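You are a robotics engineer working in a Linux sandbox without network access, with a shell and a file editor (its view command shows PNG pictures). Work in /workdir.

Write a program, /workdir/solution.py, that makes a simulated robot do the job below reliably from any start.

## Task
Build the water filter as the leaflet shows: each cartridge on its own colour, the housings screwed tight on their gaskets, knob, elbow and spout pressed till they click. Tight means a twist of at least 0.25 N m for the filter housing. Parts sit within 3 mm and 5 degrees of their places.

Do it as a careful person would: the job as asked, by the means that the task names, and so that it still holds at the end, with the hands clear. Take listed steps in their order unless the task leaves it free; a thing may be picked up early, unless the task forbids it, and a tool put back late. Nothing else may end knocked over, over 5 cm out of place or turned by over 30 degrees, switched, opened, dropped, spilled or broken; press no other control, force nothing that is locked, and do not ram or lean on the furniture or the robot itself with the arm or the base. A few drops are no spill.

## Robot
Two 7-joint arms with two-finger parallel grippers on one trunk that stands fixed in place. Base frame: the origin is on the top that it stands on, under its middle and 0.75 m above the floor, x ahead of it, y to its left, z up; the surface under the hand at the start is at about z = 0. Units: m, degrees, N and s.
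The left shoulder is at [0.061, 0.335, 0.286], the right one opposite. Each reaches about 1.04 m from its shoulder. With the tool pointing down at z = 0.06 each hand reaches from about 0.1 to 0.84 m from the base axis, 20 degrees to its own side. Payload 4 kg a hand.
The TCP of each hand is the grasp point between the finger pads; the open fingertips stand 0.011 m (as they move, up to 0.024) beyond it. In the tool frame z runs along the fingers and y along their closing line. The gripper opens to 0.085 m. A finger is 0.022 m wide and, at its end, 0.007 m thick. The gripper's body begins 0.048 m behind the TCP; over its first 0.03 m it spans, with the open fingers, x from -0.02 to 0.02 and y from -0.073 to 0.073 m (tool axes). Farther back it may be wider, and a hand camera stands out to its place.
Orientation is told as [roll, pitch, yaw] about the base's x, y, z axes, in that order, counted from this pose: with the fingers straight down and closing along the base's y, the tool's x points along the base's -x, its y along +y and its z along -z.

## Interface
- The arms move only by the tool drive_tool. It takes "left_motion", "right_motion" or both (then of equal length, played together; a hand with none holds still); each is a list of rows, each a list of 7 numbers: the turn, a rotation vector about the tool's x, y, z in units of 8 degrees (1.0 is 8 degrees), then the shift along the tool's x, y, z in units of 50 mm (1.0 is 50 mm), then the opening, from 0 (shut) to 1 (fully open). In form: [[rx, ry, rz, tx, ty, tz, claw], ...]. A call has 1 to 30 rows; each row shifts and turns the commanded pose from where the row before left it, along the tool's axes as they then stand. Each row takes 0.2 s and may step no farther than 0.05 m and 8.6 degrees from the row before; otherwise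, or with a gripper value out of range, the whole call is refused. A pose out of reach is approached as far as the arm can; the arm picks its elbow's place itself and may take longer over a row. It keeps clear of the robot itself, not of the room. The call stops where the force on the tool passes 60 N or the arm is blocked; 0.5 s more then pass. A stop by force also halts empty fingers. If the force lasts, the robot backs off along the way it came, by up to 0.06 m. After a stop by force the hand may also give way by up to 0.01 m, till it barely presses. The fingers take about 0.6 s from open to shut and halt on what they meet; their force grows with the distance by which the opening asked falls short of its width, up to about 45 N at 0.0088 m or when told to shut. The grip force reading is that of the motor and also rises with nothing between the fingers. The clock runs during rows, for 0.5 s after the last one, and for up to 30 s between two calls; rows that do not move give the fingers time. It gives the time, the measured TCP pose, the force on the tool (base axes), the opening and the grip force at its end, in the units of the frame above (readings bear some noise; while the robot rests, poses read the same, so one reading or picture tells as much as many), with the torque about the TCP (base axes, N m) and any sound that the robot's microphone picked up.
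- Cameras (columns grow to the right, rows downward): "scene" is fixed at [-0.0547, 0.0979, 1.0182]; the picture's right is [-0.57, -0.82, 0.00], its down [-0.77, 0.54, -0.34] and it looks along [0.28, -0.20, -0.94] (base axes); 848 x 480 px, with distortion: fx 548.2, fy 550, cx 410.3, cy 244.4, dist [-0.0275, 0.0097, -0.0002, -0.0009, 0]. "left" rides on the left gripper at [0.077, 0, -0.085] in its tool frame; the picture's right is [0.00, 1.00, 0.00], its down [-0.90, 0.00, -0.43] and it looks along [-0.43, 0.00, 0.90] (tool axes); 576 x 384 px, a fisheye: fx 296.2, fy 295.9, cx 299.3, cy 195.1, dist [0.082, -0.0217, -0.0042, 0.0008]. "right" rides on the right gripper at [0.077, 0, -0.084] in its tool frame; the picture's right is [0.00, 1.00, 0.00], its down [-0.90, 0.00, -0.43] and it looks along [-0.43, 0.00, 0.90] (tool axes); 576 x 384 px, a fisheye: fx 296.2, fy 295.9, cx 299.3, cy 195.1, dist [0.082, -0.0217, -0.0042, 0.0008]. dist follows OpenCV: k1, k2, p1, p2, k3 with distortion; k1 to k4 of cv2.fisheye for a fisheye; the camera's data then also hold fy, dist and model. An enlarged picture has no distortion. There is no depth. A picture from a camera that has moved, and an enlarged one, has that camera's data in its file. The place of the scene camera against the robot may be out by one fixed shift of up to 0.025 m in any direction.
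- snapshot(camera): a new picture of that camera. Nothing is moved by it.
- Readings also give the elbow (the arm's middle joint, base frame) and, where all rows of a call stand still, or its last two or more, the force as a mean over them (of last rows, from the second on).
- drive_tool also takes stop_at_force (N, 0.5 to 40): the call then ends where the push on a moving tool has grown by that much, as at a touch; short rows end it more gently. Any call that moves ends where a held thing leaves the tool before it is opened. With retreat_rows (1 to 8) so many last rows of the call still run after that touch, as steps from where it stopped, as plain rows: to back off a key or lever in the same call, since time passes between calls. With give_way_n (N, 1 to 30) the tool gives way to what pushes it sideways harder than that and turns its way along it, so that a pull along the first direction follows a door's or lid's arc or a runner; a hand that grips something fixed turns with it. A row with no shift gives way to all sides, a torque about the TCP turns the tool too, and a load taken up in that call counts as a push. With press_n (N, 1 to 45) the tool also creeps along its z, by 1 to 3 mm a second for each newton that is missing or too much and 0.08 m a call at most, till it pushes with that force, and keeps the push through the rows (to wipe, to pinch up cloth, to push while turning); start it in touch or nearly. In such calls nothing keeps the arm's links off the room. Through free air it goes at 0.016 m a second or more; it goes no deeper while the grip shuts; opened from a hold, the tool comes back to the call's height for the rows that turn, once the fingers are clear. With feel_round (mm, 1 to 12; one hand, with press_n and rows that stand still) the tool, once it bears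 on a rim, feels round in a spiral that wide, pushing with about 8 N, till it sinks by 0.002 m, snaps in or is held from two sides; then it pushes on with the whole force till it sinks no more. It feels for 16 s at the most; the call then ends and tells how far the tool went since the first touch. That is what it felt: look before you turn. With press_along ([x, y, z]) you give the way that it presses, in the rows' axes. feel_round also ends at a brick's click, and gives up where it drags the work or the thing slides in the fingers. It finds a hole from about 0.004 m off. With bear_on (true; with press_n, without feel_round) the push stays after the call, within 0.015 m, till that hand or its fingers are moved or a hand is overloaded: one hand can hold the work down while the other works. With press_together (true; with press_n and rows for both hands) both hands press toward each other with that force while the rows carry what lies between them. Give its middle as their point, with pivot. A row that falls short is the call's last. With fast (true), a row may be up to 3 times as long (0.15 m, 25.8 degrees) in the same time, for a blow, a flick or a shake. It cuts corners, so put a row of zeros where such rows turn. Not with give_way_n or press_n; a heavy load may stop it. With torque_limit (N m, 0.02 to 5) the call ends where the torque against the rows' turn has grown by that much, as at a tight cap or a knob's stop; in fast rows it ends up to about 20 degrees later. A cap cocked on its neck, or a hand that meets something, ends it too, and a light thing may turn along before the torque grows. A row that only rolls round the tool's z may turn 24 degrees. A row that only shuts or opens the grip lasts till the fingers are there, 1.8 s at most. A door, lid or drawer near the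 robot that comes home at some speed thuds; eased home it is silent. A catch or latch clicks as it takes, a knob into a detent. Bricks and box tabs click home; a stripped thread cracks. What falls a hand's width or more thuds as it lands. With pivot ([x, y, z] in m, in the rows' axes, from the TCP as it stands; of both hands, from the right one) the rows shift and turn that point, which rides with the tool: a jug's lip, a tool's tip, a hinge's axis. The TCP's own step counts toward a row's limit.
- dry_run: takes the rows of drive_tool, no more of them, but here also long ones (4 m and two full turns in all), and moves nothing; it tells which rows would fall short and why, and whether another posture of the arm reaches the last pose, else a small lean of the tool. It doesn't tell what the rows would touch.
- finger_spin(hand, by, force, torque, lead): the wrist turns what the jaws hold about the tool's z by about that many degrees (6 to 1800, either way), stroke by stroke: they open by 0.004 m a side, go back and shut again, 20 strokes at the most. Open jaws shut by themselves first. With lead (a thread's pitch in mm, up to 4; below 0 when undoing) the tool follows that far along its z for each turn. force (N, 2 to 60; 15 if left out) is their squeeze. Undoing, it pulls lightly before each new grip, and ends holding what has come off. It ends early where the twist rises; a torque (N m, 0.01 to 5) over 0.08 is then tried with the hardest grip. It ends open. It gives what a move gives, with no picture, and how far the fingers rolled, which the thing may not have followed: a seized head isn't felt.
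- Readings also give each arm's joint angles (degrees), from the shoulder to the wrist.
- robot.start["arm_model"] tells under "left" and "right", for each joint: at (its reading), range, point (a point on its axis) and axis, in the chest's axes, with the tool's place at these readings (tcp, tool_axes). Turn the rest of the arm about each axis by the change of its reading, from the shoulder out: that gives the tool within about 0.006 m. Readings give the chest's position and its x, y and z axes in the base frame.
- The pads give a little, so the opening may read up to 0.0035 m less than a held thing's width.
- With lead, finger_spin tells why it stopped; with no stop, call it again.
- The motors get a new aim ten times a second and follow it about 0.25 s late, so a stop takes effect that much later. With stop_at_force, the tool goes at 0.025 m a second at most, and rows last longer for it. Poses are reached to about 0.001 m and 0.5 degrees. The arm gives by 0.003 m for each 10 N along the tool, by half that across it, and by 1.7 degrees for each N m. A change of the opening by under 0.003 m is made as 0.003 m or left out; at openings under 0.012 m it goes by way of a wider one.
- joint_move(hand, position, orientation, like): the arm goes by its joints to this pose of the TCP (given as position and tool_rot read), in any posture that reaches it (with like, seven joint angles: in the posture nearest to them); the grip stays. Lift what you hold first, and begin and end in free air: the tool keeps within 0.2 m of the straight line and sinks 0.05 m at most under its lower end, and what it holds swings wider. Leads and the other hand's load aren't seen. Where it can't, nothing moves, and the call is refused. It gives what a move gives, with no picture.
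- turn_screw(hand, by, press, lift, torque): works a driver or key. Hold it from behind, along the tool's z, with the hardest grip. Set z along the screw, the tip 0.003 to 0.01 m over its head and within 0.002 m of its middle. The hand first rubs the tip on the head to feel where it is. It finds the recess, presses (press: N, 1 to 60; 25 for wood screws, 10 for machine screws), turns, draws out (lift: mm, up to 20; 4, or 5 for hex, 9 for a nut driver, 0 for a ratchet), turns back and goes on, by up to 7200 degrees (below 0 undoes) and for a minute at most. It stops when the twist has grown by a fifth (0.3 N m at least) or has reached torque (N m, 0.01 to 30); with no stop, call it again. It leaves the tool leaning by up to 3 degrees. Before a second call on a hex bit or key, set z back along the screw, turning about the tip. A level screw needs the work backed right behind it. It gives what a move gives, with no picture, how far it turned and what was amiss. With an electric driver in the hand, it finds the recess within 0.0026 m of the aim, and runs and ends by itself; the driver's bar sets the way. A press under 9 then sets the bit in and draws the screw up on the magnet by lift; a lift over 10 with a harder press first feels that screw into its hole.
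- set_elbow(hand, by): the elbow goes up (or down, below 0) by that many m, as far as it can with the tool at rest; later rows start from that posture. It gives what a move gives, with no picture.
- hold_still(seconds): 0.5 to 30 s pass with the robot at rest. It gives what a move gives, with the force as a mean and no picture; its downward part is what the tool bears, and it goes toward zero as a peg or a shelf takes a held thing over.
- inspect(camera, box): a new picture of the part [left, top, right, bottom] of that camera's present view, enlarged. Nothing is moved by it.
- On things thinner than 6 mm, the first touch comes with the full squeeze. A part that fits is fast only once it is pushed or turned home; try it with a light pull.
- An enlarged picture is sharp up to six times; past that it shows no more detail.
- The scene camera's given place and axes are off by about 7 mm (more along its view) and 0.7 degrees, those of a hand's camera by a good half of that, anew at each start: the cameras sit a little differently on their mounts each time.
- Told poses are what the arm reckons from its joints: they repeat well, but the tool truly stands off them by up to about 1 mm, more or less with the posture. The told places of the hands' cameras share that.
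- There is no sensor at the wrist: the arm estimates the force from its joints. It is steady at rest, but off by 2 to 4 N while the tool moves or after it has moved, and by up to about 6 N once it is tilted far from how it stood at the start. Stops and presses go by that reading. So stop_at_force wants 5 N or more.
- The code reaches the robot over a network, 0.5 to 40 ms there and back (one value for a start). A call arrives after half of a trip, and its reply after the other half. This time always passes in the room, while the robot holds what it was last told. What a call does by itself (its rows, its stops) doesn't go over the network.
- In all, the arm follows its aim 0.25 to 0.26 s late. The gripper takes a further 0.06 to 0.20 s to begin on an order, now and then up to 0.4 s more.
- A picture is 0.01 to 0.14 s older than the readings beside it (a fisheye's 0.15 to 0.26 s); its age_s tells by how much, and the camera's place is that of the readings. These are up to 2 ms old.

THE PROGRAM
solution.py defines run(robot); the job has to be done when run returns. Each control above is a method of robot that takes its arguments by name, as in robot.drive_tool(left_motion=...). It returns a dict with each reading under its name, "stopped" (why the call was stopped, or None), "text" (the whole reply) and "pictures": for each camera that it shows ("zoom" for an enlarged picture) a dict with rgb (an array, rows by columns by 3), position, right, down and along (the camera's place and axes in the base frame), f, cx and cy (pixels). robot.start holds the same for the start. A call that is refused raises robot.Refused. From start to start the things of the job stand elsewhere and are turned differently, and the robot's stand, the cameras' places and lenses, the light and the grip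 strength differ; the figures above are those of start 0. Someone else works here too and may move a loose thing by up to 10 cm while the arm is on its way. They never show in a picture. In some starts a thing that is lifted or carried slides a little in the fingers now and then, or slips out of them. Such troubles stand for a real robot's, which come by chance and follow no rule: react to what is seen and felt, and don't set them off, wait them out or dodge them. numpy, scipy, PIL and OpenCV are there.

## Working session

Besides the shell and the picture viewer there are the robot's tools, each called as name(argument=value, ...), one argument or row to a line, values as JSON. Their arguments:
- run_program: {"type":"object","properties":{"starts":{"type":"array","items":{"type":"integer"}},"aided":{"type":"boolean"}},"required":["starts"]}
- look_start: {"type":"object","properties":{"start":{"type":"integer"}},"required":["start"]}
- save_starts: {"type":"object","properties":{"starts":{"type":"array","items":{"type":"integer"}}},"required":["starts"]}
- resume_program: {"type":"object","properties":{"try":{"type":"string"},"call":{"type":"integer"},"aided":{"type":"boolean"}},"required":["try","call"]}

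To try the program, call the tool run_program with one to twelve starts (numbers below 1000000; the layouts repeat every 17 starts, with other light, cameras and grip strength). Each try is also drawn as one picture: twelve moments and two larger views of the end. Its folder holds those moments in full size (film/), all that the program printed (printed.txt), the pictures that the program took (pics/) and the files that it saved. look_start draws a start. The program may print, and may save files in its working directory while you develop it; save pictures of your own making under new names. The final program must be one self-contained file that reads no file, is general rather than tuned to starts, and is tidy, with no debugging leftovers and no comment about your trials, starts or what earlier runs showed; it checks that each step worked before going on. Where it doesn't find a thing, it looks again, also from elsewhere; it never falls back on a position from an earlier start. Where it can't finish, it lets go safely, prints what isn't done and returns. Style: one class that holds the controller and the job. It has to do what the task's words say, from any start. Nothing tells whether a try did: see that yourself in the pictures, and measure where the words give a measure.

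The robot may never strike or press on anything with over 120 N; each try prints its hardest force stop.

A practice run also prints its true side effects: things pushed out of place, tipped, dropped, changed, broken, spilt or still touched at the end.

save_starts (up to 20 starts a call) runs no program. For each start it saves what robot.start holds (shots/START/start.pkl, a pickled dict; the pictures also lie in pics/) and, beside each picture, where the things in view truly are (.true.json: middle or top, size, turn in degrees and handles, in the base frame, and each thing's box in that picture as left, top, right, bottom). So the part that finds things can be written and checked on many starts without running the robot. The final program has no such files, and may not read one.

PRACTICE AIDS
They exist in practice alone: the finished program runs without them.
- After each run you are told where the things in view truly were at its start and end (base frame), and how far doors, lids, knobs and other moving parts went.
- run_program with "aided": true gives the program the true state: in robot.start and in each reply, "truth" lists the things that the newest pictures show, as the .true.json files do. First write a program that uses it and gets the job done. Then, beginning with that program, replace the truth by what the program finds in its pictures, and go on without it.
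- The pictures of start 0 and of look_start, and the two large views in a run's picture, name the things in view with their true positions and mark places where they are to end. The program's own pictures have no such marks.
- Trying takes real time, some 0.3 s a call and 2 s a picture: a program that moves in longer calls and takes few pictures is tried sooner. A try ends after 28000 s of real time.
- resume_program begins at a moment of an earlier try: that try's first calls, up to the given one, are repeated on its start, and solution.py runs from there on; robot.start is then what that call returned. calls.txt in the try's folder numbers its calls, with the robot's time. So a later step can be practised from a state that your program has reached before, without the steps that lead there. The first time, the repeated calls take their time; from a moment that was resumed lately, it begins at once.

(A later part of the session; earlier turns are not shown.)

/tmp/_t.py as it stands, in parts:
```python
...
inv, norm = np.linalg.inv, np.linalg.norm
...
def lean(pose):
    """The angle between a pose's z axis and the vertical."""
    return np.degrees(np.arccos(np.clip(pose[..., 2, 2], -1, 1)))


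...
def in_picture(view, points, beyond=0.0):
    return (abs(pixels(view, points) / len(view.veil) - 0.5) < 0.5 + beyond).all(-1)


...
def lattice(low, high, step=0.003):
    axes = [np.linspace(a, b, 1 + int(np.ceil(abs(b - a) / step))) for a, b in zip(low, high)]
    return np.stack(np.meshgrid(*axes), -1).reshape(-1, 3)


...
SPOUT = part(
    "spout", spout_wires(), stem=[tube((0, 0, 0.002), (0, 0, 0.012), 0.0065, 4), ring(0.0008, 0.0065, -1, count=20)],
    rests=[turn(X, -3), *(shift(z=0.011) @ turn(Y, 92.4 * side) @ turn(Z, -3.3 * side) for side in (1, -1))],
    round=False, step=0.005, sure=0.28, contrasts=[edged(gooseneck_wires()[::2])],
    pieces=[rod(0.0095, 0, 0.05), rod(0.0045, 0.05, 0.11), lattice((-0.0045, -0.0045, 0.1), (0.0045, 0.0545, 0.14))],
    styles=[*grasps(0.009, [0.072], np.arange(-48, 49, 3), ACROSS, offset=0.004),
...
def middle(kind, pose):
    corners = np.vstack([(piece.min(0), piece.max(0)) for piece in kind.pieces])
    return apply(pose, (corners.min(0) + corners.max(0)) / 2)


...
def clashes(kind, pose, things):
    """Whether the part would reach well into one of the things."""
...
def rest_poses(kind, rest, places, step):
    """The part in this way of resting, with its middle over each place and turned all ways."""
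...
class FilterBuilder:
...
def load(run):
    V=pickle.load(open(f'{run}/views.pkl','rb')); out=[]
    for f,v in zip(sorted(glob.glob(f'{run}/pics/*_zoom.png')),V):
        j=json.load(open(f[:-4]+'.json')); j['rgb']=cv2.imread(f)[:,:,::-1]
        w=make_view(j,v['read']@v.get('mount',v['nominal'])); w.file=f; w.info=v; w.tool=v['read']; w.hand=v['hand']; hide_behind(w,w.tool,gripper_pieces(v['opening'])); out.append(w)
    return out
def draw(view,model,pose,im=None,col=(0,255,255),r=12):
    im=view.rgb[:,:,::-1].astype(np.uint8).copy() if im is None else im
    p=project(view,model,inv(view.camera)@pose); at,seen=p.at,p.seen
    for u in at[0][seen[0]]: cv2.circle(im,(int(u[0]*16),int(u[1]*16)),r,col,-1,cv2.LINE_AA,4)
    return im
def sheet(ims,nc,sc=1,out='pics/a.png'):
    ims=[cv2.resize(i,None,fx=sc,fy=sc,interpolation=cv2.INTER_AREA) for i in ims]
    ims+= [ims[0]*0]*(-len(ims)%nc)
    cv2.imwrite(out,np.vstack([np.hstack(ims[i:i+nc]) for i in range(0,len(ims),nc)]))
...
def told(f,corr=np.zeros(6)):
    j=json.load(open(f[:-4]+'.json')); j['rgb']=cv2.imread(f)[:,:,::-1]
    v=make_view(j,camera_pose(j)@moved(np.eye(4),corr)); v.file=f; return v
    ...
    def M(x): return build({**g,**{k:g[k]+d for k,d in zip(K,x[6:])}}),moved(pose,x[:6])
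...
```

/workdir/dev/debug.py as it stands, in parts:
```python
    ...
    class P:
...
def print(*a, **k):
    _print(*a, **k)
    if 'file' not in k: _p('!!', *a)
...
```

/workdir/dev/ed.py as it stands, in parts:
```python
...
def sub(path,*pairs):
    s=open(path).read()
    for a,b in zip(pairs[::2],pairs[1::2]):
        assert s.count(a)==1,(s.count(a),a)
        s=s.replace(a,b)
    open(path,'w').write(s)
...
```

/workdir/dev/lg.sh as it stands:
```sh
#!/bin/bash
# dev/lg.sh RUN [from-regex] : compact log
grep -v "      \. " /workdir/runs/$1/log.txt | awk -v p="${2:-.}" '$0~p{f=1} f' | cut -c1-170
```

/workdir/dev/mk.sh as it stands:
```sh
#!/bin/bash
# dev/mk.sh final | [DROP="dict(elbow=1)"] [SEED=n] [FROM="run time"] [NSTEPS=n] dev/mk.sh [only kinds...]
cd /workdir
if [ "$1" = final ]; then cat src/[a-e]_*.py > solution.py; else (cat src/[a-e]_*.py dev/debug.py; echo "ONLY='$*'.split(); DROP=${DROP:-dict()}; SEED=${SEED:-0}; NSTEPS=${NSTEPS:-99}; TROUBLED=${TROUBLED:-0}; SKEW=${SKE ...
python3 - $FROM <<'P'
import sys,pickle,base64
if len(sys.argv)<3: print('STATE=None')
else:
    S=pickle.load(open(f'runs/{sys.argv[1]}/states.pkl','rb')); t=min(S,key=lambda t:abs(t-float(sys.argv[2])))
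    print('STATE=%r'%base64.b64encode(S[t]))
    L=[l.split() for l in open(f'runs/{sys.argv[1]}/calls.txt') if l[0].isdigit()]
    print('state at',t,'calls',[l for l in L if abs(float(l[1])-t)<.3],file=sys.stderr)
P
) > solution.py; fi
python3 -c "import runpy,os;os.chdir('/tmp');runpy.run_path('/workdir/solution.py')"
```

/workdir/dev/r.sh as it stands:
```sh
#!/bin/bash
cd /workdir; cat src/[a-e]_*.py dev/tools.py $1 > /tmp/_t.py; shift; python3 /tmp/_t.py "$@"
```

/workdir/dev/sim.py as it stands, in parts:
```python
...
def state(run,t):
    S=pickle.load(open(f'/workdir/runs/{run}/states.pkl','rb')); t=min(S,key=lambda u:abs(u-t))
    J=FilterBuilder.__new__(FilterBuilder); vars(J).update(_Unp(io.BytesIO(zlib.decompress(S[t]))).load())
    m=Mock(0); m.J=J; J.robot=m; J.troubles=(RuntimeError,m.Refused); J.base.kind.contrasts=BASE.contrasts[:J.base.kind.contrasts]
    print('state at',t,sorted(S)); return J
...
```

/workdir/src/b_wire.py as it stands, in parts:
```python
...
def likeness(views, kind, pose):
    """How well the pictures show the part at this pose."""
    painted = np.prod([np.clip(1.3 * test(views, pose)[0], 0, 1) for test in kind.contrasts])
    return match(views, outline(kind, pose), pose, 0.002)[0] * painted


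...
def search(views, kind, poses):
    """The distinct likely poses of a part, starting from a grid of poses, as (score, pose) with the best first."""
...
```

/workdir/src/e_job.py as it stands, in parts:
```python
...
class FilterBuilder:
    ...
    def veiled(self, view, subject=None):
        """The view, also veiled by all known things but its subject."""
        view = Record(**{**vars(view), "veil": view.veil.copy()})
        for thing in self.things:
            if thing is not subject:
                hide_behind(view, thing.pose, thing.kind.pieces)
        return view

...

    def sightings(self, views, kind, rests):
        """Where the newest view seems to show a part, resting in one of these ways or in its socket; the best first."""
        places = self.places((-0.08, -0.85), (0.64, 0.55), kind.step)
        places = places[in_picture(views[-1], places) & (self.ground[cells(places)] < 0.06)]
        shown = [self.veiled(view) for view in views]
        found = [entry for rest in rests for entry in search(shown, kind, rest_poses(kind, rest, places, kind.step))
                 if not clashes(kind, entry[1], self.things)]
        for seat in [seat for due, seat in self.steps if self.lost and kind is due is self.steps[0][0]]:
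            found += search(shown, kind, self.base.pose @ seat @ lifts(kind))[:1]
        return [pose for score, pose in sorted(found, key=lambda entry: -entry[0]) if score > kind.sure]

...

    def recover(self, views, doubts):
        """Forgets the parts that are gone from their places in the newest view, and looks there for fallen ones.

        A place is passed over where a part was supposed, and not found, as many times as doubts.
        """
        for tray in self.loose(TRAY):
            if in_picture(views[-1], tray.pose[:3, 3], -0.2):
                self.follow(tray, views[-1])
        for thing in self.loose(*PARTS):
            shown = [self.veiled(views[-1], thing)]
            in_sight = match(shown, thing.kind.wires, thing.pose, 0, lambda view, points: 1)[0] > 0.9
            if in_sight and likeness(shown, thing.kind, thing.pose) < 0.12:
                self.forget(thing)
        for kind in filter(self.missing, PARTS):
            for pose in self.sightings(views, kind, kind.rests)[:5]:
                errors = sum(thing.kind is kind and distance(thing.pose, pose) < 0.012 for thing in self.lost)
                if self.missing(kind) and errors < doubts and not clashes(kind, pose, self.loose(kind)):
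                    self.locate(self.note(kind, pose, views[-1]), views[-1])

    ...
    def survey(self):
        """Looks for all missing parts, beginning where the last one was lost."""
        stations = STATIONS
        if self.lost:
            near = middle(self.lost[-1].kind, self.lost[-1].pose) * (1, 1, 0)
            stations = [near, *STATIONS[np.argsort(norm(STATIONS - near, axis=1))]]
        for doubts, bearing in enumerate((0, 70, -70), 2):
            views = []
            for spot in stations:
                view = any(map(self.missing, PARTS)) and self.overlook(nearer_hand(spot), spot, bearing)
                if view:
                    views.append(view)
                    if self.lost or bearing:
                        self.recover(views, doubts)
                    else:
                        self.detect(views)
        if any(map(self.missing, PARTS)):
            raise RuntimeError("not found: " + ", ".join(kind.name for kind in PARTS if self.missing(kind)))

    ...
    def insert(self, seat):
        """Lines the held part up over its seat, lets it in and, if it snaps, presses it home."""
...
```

```bash
cd /workdir && cat src/a_geom.py
```

```text
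"""Builds the water filter of the leaflet with two arms and their hand cameras.

Things are found by matching wire models to the edges in enlarged pictures. Each grasp is planned
for reach and clearance at both ends, and each part is measured in the fingers before it is fitted.
Poses are 4 x 4 matrices, lengths are in m and angles in degrees.
"""
from contextlib import suppress
from itertools import permutations, product
from types import SimpleNamespace as Record

import cv2
import numpy as np
from scipy.spatial import cKDTree
from scipy.spatial.transform import Rotation

inv, norm = np.linalg.inv, np.linalg.norm
X, Y, Z = np.eye(3)
HANDS = ("left", "right")


# ---------------------------------------------------------------- geometry

def shift(x=0.0, y=0.0, z=0.0):
    """Translations; the arguments may be arrays."""
    xyz = np.stack(np.broadcast_arrays(x, y, z), -1)
    pose = np.tile(np.eye(4), xyz.shape[:-1] + (1, 1))
    pose[..., :3, 3] = xyz
    return pose


def turn(axis, degrees):
    """Rotations about an axis; the angle may be an array."""
    vectors = np.radians(degrees)[..., None] * np.asarray(axis, float)
    pose = np.tile(np.eye(4), vectors.shape[:-1] + (1, 1))
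    pose[..., :3, :3] = Rotation.from_rotvec(vectors.reshape(-1, 3)).as_matrix().reshape(vectors.shape + (3,))
    return pose


def frame(position, axes):
    pose = shift(*position)
    pose[:3, :3] = axes
    return pose


def moved(pose, step):
    """The pose shifted by step[:3] and turned about its own origin by the rotation vector step[3:]."""
    return frame(pose[:3, 3] + step[:3], Rotation.from_rotvec(step[3:]).as_matrix() @ pose[:3, :3])


def apply(pose, points):
    return np.asarray(points, float) @ np.swapaxes(pose[..., :3, :3], -1, -2) + (
        pose[..., None, :3, 3] if np.ndim(points) > 1 else pose[..., :3, 3])


def rotation_between(a, b):
    """The rotation vector, in degrees and in a's axes, that turns a into b."""
    return Rotation.from_matrix(a[:3, :3].T @ b[:3, :3]).as_rotvec(degrees=True)


def distance(a, b):
    return norm(a[..., :3, 3] - b[..., :3, 3], axis=-1)


def lean(pose):
    """The angle between a pose's z axis and the vertical."""
    return np.degrees(np.arccos(np.clip(pose[..., 2, 2], -1, 1)))


def heading(vector):
    return np.degrees(np.arctan2(vector[..., 1], vector[..., 0]))


def raised(pose, level):
    return shift(z=np.maximum(level - pose[..., 2, 3], 0)) @ pose


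def wrap(degrees):
    return (degrees + 180) % 360 - 180


DOWN = turn(Y, 180)


# ---------------------------------------------------------------- arm kinematics

def arm_layout(model, chest):
    """Shoulder place, link lengths and joint senses, from the arm stretched out at zero angles."""
    pose, points, axes = chest, [], []
    for point, axis, at in zip(model["point"], model["axis"], model["at"]):
        points.append(apply(pose, point))
        axes.append(pose[:3, :3] @ axis)
        pose = pose @ shift(*point) @ turn(np.array(axis) / norm(axis), -at) @ inv(shift(*point))
    heights = [points[1][2], points[3][2], points[5][2], apply(pose, model["tcp"])[2]]
    return Record(shoulder=np.array([*points[0][:2], heights[0]]), links=np.diff(heights),
                  sense=np.sign([axis[2 - i % 2] for i, axis in enumerate(axes)]),
                  limits=np.array(model["range"], float))


def arm_forward(arm, joints):
    """The elbow, wrist and tool poses at these joint angles."""
    angles = np.moveaxis(np.asarray(joints) * arm.sense, -1, 0)
    elbow = shift(*arm.shoulder) @ turn(Z, angles[0]) @ turn(Y, angles[1]) @ shift(z=arm.links[0])
    wrist = elbow @ turn(Z, angles[2]) @ turn(Y, angles[3]) @ shift(z=arm.links[1])
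    tool = wrist @ turn(Z, angles[4]) @ turn(Y, angles[5]) @ shift(z=arm.links[2]) @ turn(Z, angles[6] + 180)
    return elbow, wrist, tool


def euler_angles(pose):
    """The turns about z, y and z again that make up a rotation."""
    return np.stack([heading(pose[..., :3, 2]), lean(pose), heading(pose[..., 2, :2] * [-1, 1])], -1)


def arm_inverse(arm, tool, swivel=0):
    """Joint angles for tool poses, with the elbow up or swung aside by swivel.

    Also tells by how many degrees they keep off limits and singularities.
    """
    upper, fore, hand = arm.links
    span = tool[..., :3, 3] - hand * tool[..., :3, 2] - arm.shoulder
    length, radius = norm(span, axis=-1), norm(span[..., :2], axis=-1)
    bend = np.arccos(np.clip((length ** 2 - upper ** 2 - fore ** 2) / (2 * upper * fore), -1, 1))
    lift = np.arctan2(radius, span[..., 2]) - np.arctan2(fore * np.sin(bend), upper + fore * np.cos(bend))
    bend, lift = np.degrees(bend), np.degrees(lift)
    upper_arm = turn(span / length[..., None], swivel) @ turn(Z, heading(span)) @ turn(Y, lift)
    shoulder = euler_angles(upper_arm)
    shoulder = np.where(abs(shoulder[..., 2:]) > 90, wrap(shoulder * [1, -1, 1] + [180, 0, 180]), shoulder)
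    wrist = euler_angles(np.swapaxes(upper_arm @ turn(Y, bend), -1, -2) @ tool @ turn(Z, 180))
    joints = np.concatenate([shoulder, bend[..., None], wrist], -1) * arm.sense
    room = np.minimum(joints - arm.limits[:, 0], arm.limits[:, 1] - joints) - [25, 0, 0, 0, 50, 0, 12]
    return joints, np.minimum(room.min(-1), np.minimum(bend - 20, wrist[..., 1] - 4))


def posture(arm, tools):
    """For coming down on tool poses: the cost of the best posture, infinite if there is none, and its swivel."""
    swivels, costs = np.array([0, 30, -30]), []
    for swivel in swivels:
        joints, room = arm_inverse(arm, np.array([raised(tools, level) for level in (0, 0.14, 0.28)]), swivel)
        cost = np.maximum(15 - room.min(0), 0) / 8 + 1.5 * (abs(joints[..., 6]).max(0) / 150) ** 4 + abs(swivel) / 25
        costs.append(np.where((room.min(0) > 0) & (np.ptp(joints, axis=0).max(-1) < 60), cost, np.inf))
    return np.min(costs, axis=0), swivels[np.argmin(costs, axis=0)]


def tuck(arm, joints, reach, level):
    """These joint angles, but with the hand pointing down at this reach from the shoulder."""
    near = arm_inverse(arm, shift(arm.shoulder[0] + reach, arm.shoulder[1], max(level, 0.6 - reach)) @ DOWN)[0]
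    return np.where(np.arange(7) % 2, near, joints)


def fingertip(opening):
    """How far the fingertips stand beyond the TCP at this opening."""
    return np.sqrt(0.0571 ** 2 - (opening / 2 - 0.0049) ** 2) - 0.0325


# ---------------------------------------------------------------- pictures

def make_view(picture, camera):
    """An enlarged (pinhole) picture. Its veil holds, for each pixel, the depth beyond which nothing shows."""
    rgb = picture["rgb"].astype(np.float32)
    log = np.log(cv2.GaussianBlur(rgb, (0, 0), 0.9) + 0.25 * rgb.mean() + 1)
    veil = np.pad(np.full(np.subtract(rgb.shape[:2], 6), 9, np.float32), 3)
    return Record(rgb=rgb, log=log, veil=veil, maps={}, camera=camera, f=picture["f"],
                  centre=np.array([picture["cx"], picture["cy"]]))


def hide_behind(view, pose, pieces):
    """Adds convex pieces to the view's veil, each hiding what lies beyond its top."""
    for piece in pieces:
        depth = apply(inv(view.camera) @ pose, piece)[:, 2]
        if depth.min() > 0.02:
            outline = cv2.convexHull(pixels(view, apply(pose, piece)).astype(np.int32))
            covered = cv2.fillConvexPoly(np.zeros(view.veil.shape, np.uint8), outline, 1) > 0
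            top = depth[piece[:, 2] > piece[:, 2].max() - 0.004].max()
            view.veil[covered] = np.minimum(view.veil[covered], top + 0.002)


def camera_pose(picture):
    axes = np.array([picture["right"], picture["down"], picture["along"]]).T
    return frame(picture["position"], Rotation.from_matrix(axes).as_matrix())


def pixels(view, points):
    local = apply(inv(view.camera), points)
    return view.centre + view.f * local[..., :2] / np.maximum(local[..., 2:], 1e-3)


def in_picture(view, points, beyond=0.0):
    return (abs(pixels(view, points) / len(view.veil) - 0.5) < 0.5 + beyond).all(-1)


def sample(image, at):
    at = at.astype(np.float32)
    return cv2.remap(image, at[..., 0], at[..., 1], cv2.INTER_LINEAR, borderMode=cv2.BORDER_REPLICATE)


def colour_at(view, points):
    """The median colour at some points, as two hues and a lightly weighted brightness."""
    red, green, blue = np.log(np.median(sample(view.rgb, pixels(view, points)[None])[0], axis=0) + 8)
    return np.array([red - green, blue - green, 0.3 * green])
```

```bash
cd /workdir && dev/lg.sh 039_start94 "INSTALL spout" | head -60; cat /tmp/a5.py; ls runs/039_start94 | head -20; ls runs/039_start94/pics | tail -40 | tr '\n' ' '
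```

```text
 271.1 INSTALL spout
 271.1   plan spout right cost 1.4 tilt 0 w 0.009 [ 0.3045 -0.4856  0.0722] lean 3 
 278.4    follow spout #24 0.41 True d (0.5 0.8 0.0|-0.2 -0.0 0.1)
 288.1    follow spout #25 0.39 True d (-0.5 -0.7 0.0|-0.0 0.1 -0.0)
 294.7    follow spout #26 0.45 True d (0.3 -0.1 0.2|0.0 0.0 -0.0)
 297.2   draw_out
 301.2    follow holder #27 0.71 True d (-0.3 -0.6 0.0|-0.0 0.0 -0.0)
 301.2   insert
 307.4 ** DROP spout [ 0.2321 -0.1477  0.1439]
 308.9    forget spout [ 0.2322 -0.1477  0.1438]
 310.4 !! spout: it slipped out of the fingers
 310.4   find_base
 324.4    follow base #28 0.73 True d (0.8 0.7 -0.0|0.0 0.0 0.0)
 341.0   found spout [ 0.3605 -0.3305  0.072 ] lean 2 0.36  pic 35
 373.8    forget spout [ 0.3605 -0.3305  0.072 ]
 373.8    locate #31 0.00 False [ 0.3605 -0.3305  0.072 ] lean 3 d (0.0 0.0 0.0|-0.0 -0.0 -0.0)
 417.6    follow tray #32 0.62 True d (-0.3 0.2 0.1|0.0 0.0 -0.1)
 447.1    follow tray #33 0.64 True d (0.3 0.6 0.2|0.0 0.0 0.0)
 514.8    forget housing [ 0.2283 -0.4006  0.0323]
 547.4    follow tray #34 0.65 True d (-0.0 -0.9 0.2|0.0 0.0 0.1)
 580.5   found housing [ 0.2282 -0.4003  0.0326] lean 89 0.09  pic 44
 599.0    locate #37 0.45 True [ 0.2282 -0.4003  0.0324] lean 90 d (-0.1 -0.0 -0.2|0.4 0.1 0.1)
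 635.9    follow tray #38 0.74 True d (3.3 4.3 0.0|0.0 -0.0 1.3)
 780.2    follow tray #39 0.63 True d (0.4 0.6 0.1|0.0 0.0 -0.1)
 814.8    follow tray #40 0.64 True d (-3.3 -4.6 0.1|-0.0 0.0 -1.4)
 878.8    forget housing [ 0.2282 -0.4003  0.0324]
 985.5 !! FAILED 
 990.7 END cpu 607
from collections import defaultdict
def gaps(view,lim):
    dx, dy = (cv2.Sobel(view.log, cv2.CV_32F, k, 1 - k, scale=125) for k in (1, 0))
    if lim:
        level=np.exp(view.log); damp=np.minimum(lim*level/np.percentile((np.hypot(dx,dy)*level)[::4,::4],40),1); dx,dy=np.float32(dx*damp),np.float32(dy*damp)
    along = np.degrees(np.arctan2(2 * (dx * dy).sum(2), (dx * dx - dy * dy).sum(2))) / 2 + 90
    on_edge = cv2.Canny(dx.astype(np.int16), dy.astype(np.int16), 22, 40, L2gradient=True) > 0
    g = (cv2.distanceTransform(np.uint8(~(on_edge & (abs(wrap(2 * (along - angle))) < 34))), cv2.DIST_L2, 3) for angle in np.arange(7.5, 180, 15))
    view.maps={"gaps":[cv2.convertScaleAbs(np.minimum(gap, 31), alpha=8) for gap in g]}
L=(0,12,10)
for r,n in (('85',42),('85',44),('89',36),('94',33),('94',34)):
    v=fitview('038_start'+r,n); o=[]; p=refine([v],KNOB.wires,v.F['pose'],(.002,.002,.0005,1,1,1),.002)
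    for lim in L: gaps(v,lim); o.append(likeness([v],KNOB,p))
    print(r,n,np.round(o,2))
R=defaultdict(list)
for run in ["037_start85","033_start69","033_start79","037_start93","037_start88","033_start68","037_start90"]:
    for F in pickle.load(open(f'/workdir/runs/{run}/fits.pkl','rb'))[::]:
        if not F['score'] or (F["n"]%9 and F['name']!='spout'): continue
        v=fitview(run,F['n']); o=[]
        for lim in L: gaps(v,lim); o.append(match([v],F['model'].astype(float),F['pose'],.001,share=.3)[0])
        R[F['name']].append(o)
for k,v in R.items():
    v=np.array(v); print(k,len(v),'mean',v.mean(0).round(3),'min',v.min(0).round(2),'worst change',(v-v[:,:1]).min(0).round(2))
calls.txt
film
film.png
fit001.jpg
fit002.jpg
fit003.jpg
fit004.jpg
fit005.jpg
fit006.jpg
fit007.jpg
fit008.jpg
fit009.jpg
fit010.jpg
fit011.jpg
fit012.jpg
fit013.jpg
fit014.jpg
fit015.jpg
fit016.jpg
fit017.jpg
208_zoom.json 208_zoom.png 213_zoom.json 213_zoom.png 217_zoom.json 217_zoom.png 222_zoom.json 222_zoom.png 226_zoom.json 226_zoom.png 230_zoom.json 230_zoom.png 233_zoom.json 233_zoom.png 236_zoom.json 236_zoom.png 241_zoom.json 241_zoom.png 246_zoom.json 246_zoom.png 252_zoom.json 252_zoom.png 255_zoom.json 255_zoom.png 259_zoom.json 259_zoom.png 263_zoom.json 263_zoom.png 268_zoom.json 268_zoom.png 271_zoom.json 271_zoom.png 276_zoom.json 276_zoom.png 279_zoom.json 279_zoom.png 283_zoom.json 283_zoom.png 287_zoom.json 287_zoom.png 
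```

```bash
cd /workdir && dev/lg.sh 039_start92 "INSTALL spout" | head -90
```

```text
 358.8 INSTALL spout
 358.8   plan spout right cost 3.0 tilt 6 w 0.009 [ 0.3559 -0.5321  0.0723] lean 2 
 366.9    follow spout #23 0.40 True d (-0.5 0.5 0.0|-0.1 0.1 0.2)
 376.3    follow spout #24 0.48 True d (0.3 -1.0 0.1|0.0 -0.1 -0.0)
 384.6    follow spout #25 0.46 True d (-0.1 -0.0 0.1|0.1 0.1 0.0)
 386.3   draw_out
 390.6    follow holder #26 0.61 True d (-0.3 -0.6 -0.0|-0.0 -0.1 0.0)
 392.0 ** DROP spout [ 0.3545 -0.5295  0.1493]
 393.3    forget spout [ 0.3551 -0.5296  0.149 ]
 395.0 !! spout: it slipped out of the fingers
 395.0   find_base
 406.0    follow base #27 0.74 True d (0.5 -0.7 -0.1|0.0 -0.0 -0.1)
 416.6    follow tray #28 0.64 True d (-0.4 -0.8 0.1|-0.0 0.0 -0.1)
 416.6    forget housing [ 0.2858 -0.5216  0.0317]
 416.6   found spout [ 0.3404 -0.5829  0.0108] lean 92 0.42  pic 37
 436.4    locate #31 0.00 True [ 0.3394 -0.5823  0.0093] lean 92 d (-1.0 0.6 -1.5|1.8 1.1 -0.1)
 452.1    follow tray #32 0.64 True d (-0.9 0.1 0.1|-0.0 -0.0 -0.0)
 452.1   found housing [ 0.2824 -0.5055  0.0312] lean 90 0.43  pic 41
 466.4    locate #34 0.48 True [ 0.2824 -0.5052  0.0305] lean 90 d (-0.1 0.2 -0.7|0.0 -0.1 0.3)
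 475.2    bare spots [[0.16, -0.25, 0.0], [0.47, -0.52, 0.0], [0.44, -0.62, 0.0], [0.14, -0.62, 0.0]]
 475.2   plan spout right cost 38.7 tilt 15 w 0.009 [ 0.3394 -0.5823  0.0093] lean 92 
 491.3    follow spout #35 0.34 True d (2.0 0.9 -0.4|1.4 1.3 1.1)
 498.3 !! spout: the right hand met something
 498.3   find_base
 509.0    follow base #36 0.75 True d (-0.1 -0.3 -0.1|0.0 0.0 -0.0)
 524.2    bare spots [[0.16, -0.25, 0.0], [0.48, -0.49, 0.0], [0.44, -0.62, 0.0], [0.14, -0.62, 0.0]]
 524.2   plan housing right cost 3.6 tilt 14 w 0.055 [ 0.2824 -0.5052  0.0305] lean 90 via (140.0 -570.0 28.0|69.3 69.3 -69.3)
 538.9    follow housing #37 0.63 True d (-0.8 -0.2 0.6|-0.0 0.2 0.1)
 543.9    follow housing #38 0.51 True d (0.1 0.1 -0.2|0.0 -0.1 -0.1)
 548.5   set_down
 556.0    load #39 0.57 True d (-0.1 -0.2 0.2|0.0 0.0 0.1)
 566.4   find_base
 575.2    follow base #40 0.74 True d (-0.0 0.2 -0.1|0.0 -0.0 0.0)
 597.6    bare spots [[0.47, -0.52, 0.0], [0.17, -0.25, 0.0], [0.44, -0.62, 0.0], [0.48, 0.23, 0.0]]
 597.6   plan spout right cost 21.2 tilt 46 w 0.009 [ 0.3414 -0.5814  0.0089] lean 91 via (406.5 -685.3 11.0|-38.5 85.8 32.1)
 612.6    follow spout #41 0.27 True d (-16.1 -8.4 0.5|-0.0 0.1 -0.8)
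 617.8    follow spout #42 0.00 False d (0.0 0.0 0.0|0.0 -0.0 0.0)
 617.8    forget spout [ 0.3253 -0.5898  0.0094]
 620.1 !! spout: the spout isn't where it was
 620.1   find_base
 630.6    follow base #43 0.74 True d (-0.2 -0.0 -0.1|0.0 0.0 -0.0)
 641.3    follow tray #44 0.65 True d (0.7 -0.2 0.1|-0.0 0.0 -0.0)
 641.3   found spout [ 0.3395 -0.5825  0.0099] lean 92 0.54  pic 60
 659.0    locate #47 0.00 True [ 0.3391 -0.5824  0.0084] lean 91 d (-0.5 0.1 -1.5|1.2 2.3 -0.2)
 676.2    bare spots [[0.16, -0.25, 0.0], [0.48, -0.49, 0.0], [0.44, -0.62, 0.0], [0.5, 0.21, 0.0]]
 676.2   plan spout right cost 37.1 tilt 55 w 0.009 [ 0.3391 -0.5824  0.0084] lean 91 
 693.8    follow spout #48 0.42 True d (1.9 0.9 -0.2|0.1 -0.1 0.7)
 702.1 !! spout: the right hand met something
 702.1   find_base
 716.0    follow base #49 0.75 True d (0.3 -0.0 -0.0|0.0 -0.0 0.0)
 738.6    bare spots [[0.16, -0.25, 0.0], [0.48, -0.49, 0.0], [0.44, -0.62, 0.0], [0.5, 0.19, 0.0]]
 738.6   plan spout right cost 36.7 tilt 43 w 0.009 [ 0.341  -0.5815  0.0082] lean 91 
 751.3    follow spout #50 0.27 True d (7.6 2.9 -0.0|1.4 0.8 0.4)
 758.3 !! spout: the right hand met something
 758.3   find_base
 767.4    follow base #51 0.76 True d (-0.2 -0.4 -0.0|-0.0 0.0 0.0)
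 790.1    bare spots [[0.16, -0.25, 0.0], [0.48, -0.49, 0.0], [0.44, -0.62, 0.0], [0.5, 0.21, 0.0]]
 790.1   plan spout right cost 36.4 tilt 31 w 0.009 [ 0.3486 -0.5786  0.0082] lean 91 
 807.2    follow spout #52 0.46 True d (-4.0 -0.6 0.8|0.4 -0.4 -0.2)
 815.3 !! spout: the right hand met something
 815.3   find_base
 829.1    follow base #53 0.75 True d (-0.1 0.5 -0.0|0.0 -0.0 -0.0)
 851.2    bare spots [[0.48, -0.49, 0.0], [0.17, -0.25, 0.0], [0.44, -0.62, 0.0], [0.5, 0.19, 0.0]]
 851.2   plan spout right cost 24.8 tilt 46 w 0.009 [ 0.3446 -0.5792  0.009 ] lean 91 via (406.5 -685.3 11.0|-38.5 85.8 32.1)
 870.0    follow spout #54 0.40 True d (0.1 -0.0 0.1|1.2 2.4 0.9)
 876.6    follow spout #55 0.42 True d (-0.1 0.1 0.2|1.2 0.4 0.1)
 882.5    forget spout [ 0.3446 -0.5791  0.0093]
 882.5 !! spout: the fingers missed it
 882.5   find_base
 897.1    follow base #56 0.74 True d (0.3 -0.1 -0.1|-0.0 -0.0 0.0)
 907.5    follow tray #57 0.62 True d (3.7 6.2 0.0|-0.0 0.0 1.1)
 907.5   found spout [ 0.3453 -0.5785  0.0101] lean 92 0.53  pic 84
 924.4    locate #60 0.00 True [ 0.3444 -0.5785  0.0094] lean 91 d (-0.9 -0.0 -0.7|1.5 2.0 -0.2)
 941.1    bare spots [[0.16, -0.25, 0.0], [0.48, -0.49, 0.0], [0.44, -0.62, 0.0], [0.48, 0.22, 0.0]]
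 941.1   plan spout left cost inf tilt 86 w 0.009 [ 0.3444 -0.5785  0.0094] lean 91 
 941.1   drag
 958.9    forget spout [ 0.3444 -0.6135  0.0094]
 958.9   find_base
 967.3    follow base #61 0.75 True d (-0.2 -0.0 -0.0|0.0 -0.0 -0.0)
 978.0    follow tray #62 0.67 True d (-0.3 -3.1 0.1|-0.0 0.0 -0.0)
 978.0   found spout [ 0.3448 -0.5793  0.0106] lean 92 0.56  pic 91
 995.2    locate #65 0.00 True [ 0.3442 -0.5793  0.0091] lean 92 d (-0.5 -0.0 -1.5|0.7 0.8 0.0)
1011.8    bare spots [[0.16, -0.25, 0.0], [0.48, -0.49, 0.0], [0.44, -0.62, 0.0], [0.48, 0.23, 0.0]]
1011.8   plan spout right cost 40.2 tilt 56 w 0.009 [ 0.3442 -0.5793  0.0091] lean 92 
1034.1    follow spout #66 0.38 True d (2.2 0.9 -0.5|-0.7 1.0 1.1)
1041.2 !! spout: the right hand met something
1041.2   find_base
1055.2    follow base #67 0.75 True d (0.1 0.0 -0.0|-0.0 -0.0 -0.0)
1070.8    bare spots [[0.16, -0.25, 0.0], [0.48, -0.49, 0.0], [0.44, -0.62, 0.0], [0.14, -0.46, 0.0]]
1070.8   plan spout right cost 44.2 tilt 23 w 0.009 [ 0.3465 -0.5784  0.0085] lean 90 via (406.5 -685.3 11.0|-38.5 85.8 32.1)
```

```bash
cd /workdir && cp -r src /tmp/src_ctx13a && python3 - <<'P'
import sys; sys.path.insert(0,'dev')
from ed import *
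sub('src/e_job.py',
'''    def sightings(self, views, kind, rests):
        """Where the newest view seems to show a part, resting in one of these ways or in its socket; the best first."""
        places = self.places((-0.08, -0.85), (0.64, 0.55), kind.step)
''','''    def sightings(self, views, kind, rests, height=0):
        """Where the newest view seems to show a part, resting in one of these ways or in its socket; the best first."""
        places = self.places((-0.08, -0.85), (0.64, 0.55), kind.step) + height * Z
''',
'''    def recover(self, views, doubts):
        """Forgets the parts that are gone from their places in the newest view, and looks there for fallen ones.

        A place is passed over where a part was supposed, and not found, as many times as doubts.
        """''','''    def recover(self, views, tour):
        """Forgets the parts that are gone from their places in the newest view, and looks there for fallen ones.

        With each tour they are sought higher up, and places that have misled before get another chance.
        """''',
'self.sightings(views, kind, kind.rests)[:5]','self.sightings(views, kind, kind.rests, 0.012 * tour)[:5]',
'errors < doubts and','errors < 2 + tour and',
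'for doubts, bearing in enumerate((0, 70, -70), 2):','for tour, bearing in enumerate((0, 70, -70)):',
'self.recover(views, doubts)','self.recover(views, tour)')
P
cat > /tmp/a1.py <<'P'
J=state('039_start94',311)
J.things=[t for t in J.things if t.kind is not SPOUT]
fs=sorted(glob.glob('/workdir/runs/039_start94/pics/*_zoom.png'),key=lambda f:int(os.path.basename(f).split('_')[0]))
ims=[]
for f in fs[34:]:
    v=told(f)
    if not in_picture(v,np.array([.22,-.2,.02]),-.1): continue
    for h in (0,.012,.024):
        t1=time.time(); P=J.sightings([v],SPOUT,SPOUT.rests,h)
        print(f[-13:],h,[(middle(SPOUT,p).round(3).tolist(),round(lean(p)),round(likeness([J.veiled(v)],SPOUT,p),2)) for p in P[:3]],'%.1f'%(time.time()-t1))
    im=v.rgb[:,:,::-1].astype(np.uint8).copy()
    for p in P[:1]: draw(v,SPOUT.wires,p,im)
    ims.append(im)
sheet(ims[:6],3,.7)
P
cat dev/sim.py /tmp/a1.py > /tmp/a1x.py; dev/r.sh /tmp/a1x.py
```

```text
state at 310.4 [80.9, 155.5, 271.1, 310.4]
/189_zoom.png 0 [([0.363, -0.333, 0.072], 3, np.float64(0.35))] 10.3
/189_zoom.png 0.012 [([0.364, -0.328, 0.084], 3, np.float64(0.29))] 9.8
/189_zoom.png 0.024 [] 9.6
/203_zoom.png 0 [] 9.7
/203_zoom.png 0.012 [] 9.5
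/203_zoom.png 0.024 [] 9.4
/208_zoom.png 0 [] 11.2
/208_zoom.png 0.012 [] 11.1
/208_zoom.png 0.024 [] 10.4
/252_zoom.png 0 [] 10.9
/252_zoom.png 0.012 [] 10.6
/252_zoom.png 0.024 [] 10.1
/255_zoom.png 0 [([0.371, -0.302, 0.072], 3, np.float64(0.29))] 10.8
/255_zoom.png 0.012 [] 10.0
/255_zoom.png 0.024 [] 10.0
/259_zoom.png 0 [] 10.8
/259_zoom.png 0.012 [] 10.6
/259_zoom.png 0.024 [] 10.3
/263_zoom.png 0 [] 11.4
/263_zoom.png 0.012 [] 11.0
/263_zoom.png 0.024 [] 10.8
```

View /workdir/pics/a.png

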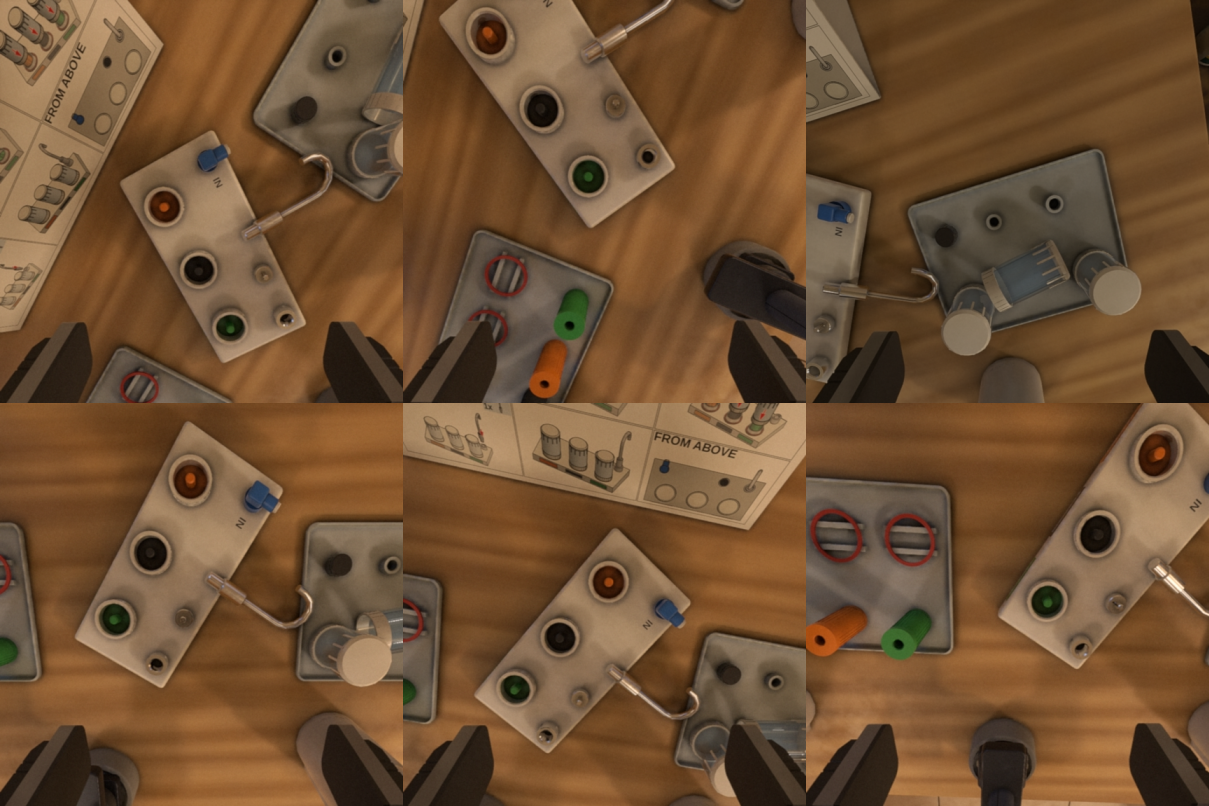

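```bash
cd /workdir && cat > /tmp/a1.py <<'P'
J=state('039_start94',311)
J.things=[t for t in J.things if t.kind is not SPOUT]
F=pickle.load(open('/workdir/runs/039_start94/fits.pkl','rb'))
V=[]
for n in (189,208,252,255):
    v=told('/workdir/runs/039_start94/pics/%d_zoom.png'%n); V.append(v)
# the pixel of foot and of top of the bend
def tri(obs):
    A=[];b=[]
    for v,u in obs:
        d=v.camera[:3,:3]@np.append((np.array(u)/.7-v.centre)/v.f,1); d/=norm(d); M=np.eye(3)-np.outer(d,d); A.append(M); b.append(M@v.camera[:3,3])
    return np.linalg.lstsq(np.vstack(A),np.concatenate(b),rcond=None)[0]
foot=tri([(V[0],(244,235)),(V[2],(207,577-403)),(V[3],(611-403,667-403))]); print(foot)
tip=tri([(V[0],(305,160)),(V[2],(299,589-403)),(V[3],(688-403,692-403))]); print(tip)
for rest in SPOUT.rests[1:]:
  for h in (0,.012,.024,.036):
    places=lattice((.18,-.25,h),(.30,-.12,h),.005)
    for v in (V[0],V[2]):
      o=[]
      for shown in ([v],[J.veiled(v)]):
        R=search(shown,SPOUT,rest_poses(SPOUT,rest,places,.005))[:1]
        o+=[(round(float(s),2),middle(SPOUT,p).round(3).tolist(),clashes(SPOUT,p,J.things)) for s,p in R]
      print(h,o)
P
cat dev/sim.py /tmp/a1.py > /tmp/a1x.py; dev/r.sh /tmp/a1x.py
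```

```text
state at 310.4 [80.9, 155.5, 271.1, 310.4]
[ 0.2942 -0.1547  0.0379]
[ 0.2794 -0.2641  0.0337]
0 [(0.23, [0.271, -0.229, 0.006], True), (0.23, [0.271, -0.229, 0.006], True)]
0 [(0.33, [0.277, -0.225, 0.005], True), (0.33, [0.277, -0.225, 0.005], True)]
0.012 [(0.24, [0.294, -0.121, 0.018], True), (0.15, [0.296, -0.243, 0.019], True)]
0.012 [(0.28, [0.278, -0.224, 0.017], True), (0.28, [0.278, -0.224, 0.017], True)]
0.024 [(0.24, [0.294, -0.124, 0.03], True), (0.15, [0.269, -0.22, 0.027], True)]
0.024 [(0.21, [0.299, -0.236, 0.032], True), (0.21, [0.299, -0.236, 0.032], True)]
0.036 [(0.22, [0.295, -0.127, 0.04], True), (0.16, [0.295, -0.127, 0.043], True)]
0.036 [(0.19, [0.265, -0.209, 0.043], False), (0.19, [0.265, -0.209, 0.043], False)]
0 [(0.16, [0.285, -0.23, 0.008], True), (0.16, [0.285, -0.23, 0.008], True)]
0 [(0.21, [0.271, -0.223, 0.005], True), (0.21, [0.271, -0.223, 0.005], True)]
0.012 [(0.21, [0.302, -0.127, 0.019], True), (0.16, [0.285, -0.232, 0.016], True)]
0.012 [(0.2, [0.3, -0.245, 0.021], False), (0.19, [0.299, -0.245, 0.02], False)]
0.024 [(0.2, [0.291, -0.123, 0.033], True), (0.11, [0.289, -0.231, 0.031], True)]
0.024 [(0.22, [0.29, -0.225, 0.03], True), (0.22, [0.29, -0.225, 0.03], True)]
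0.036 [(0.23, [0.295, -0.124, 0.041], True), (0.17, [0.294, -0.228, 0.04], False)]
0.036 [(0.16, [0.299, -0.12, 0.042], True), (0.17, [0.302, -0.242, 0.04], False)]
```

```bash
cd /workdir && DROP="dict(gasket=.4,cartridge=.25,housing=.25,knob=.3)" dev/mk.sh
```

```text
(no output)
```

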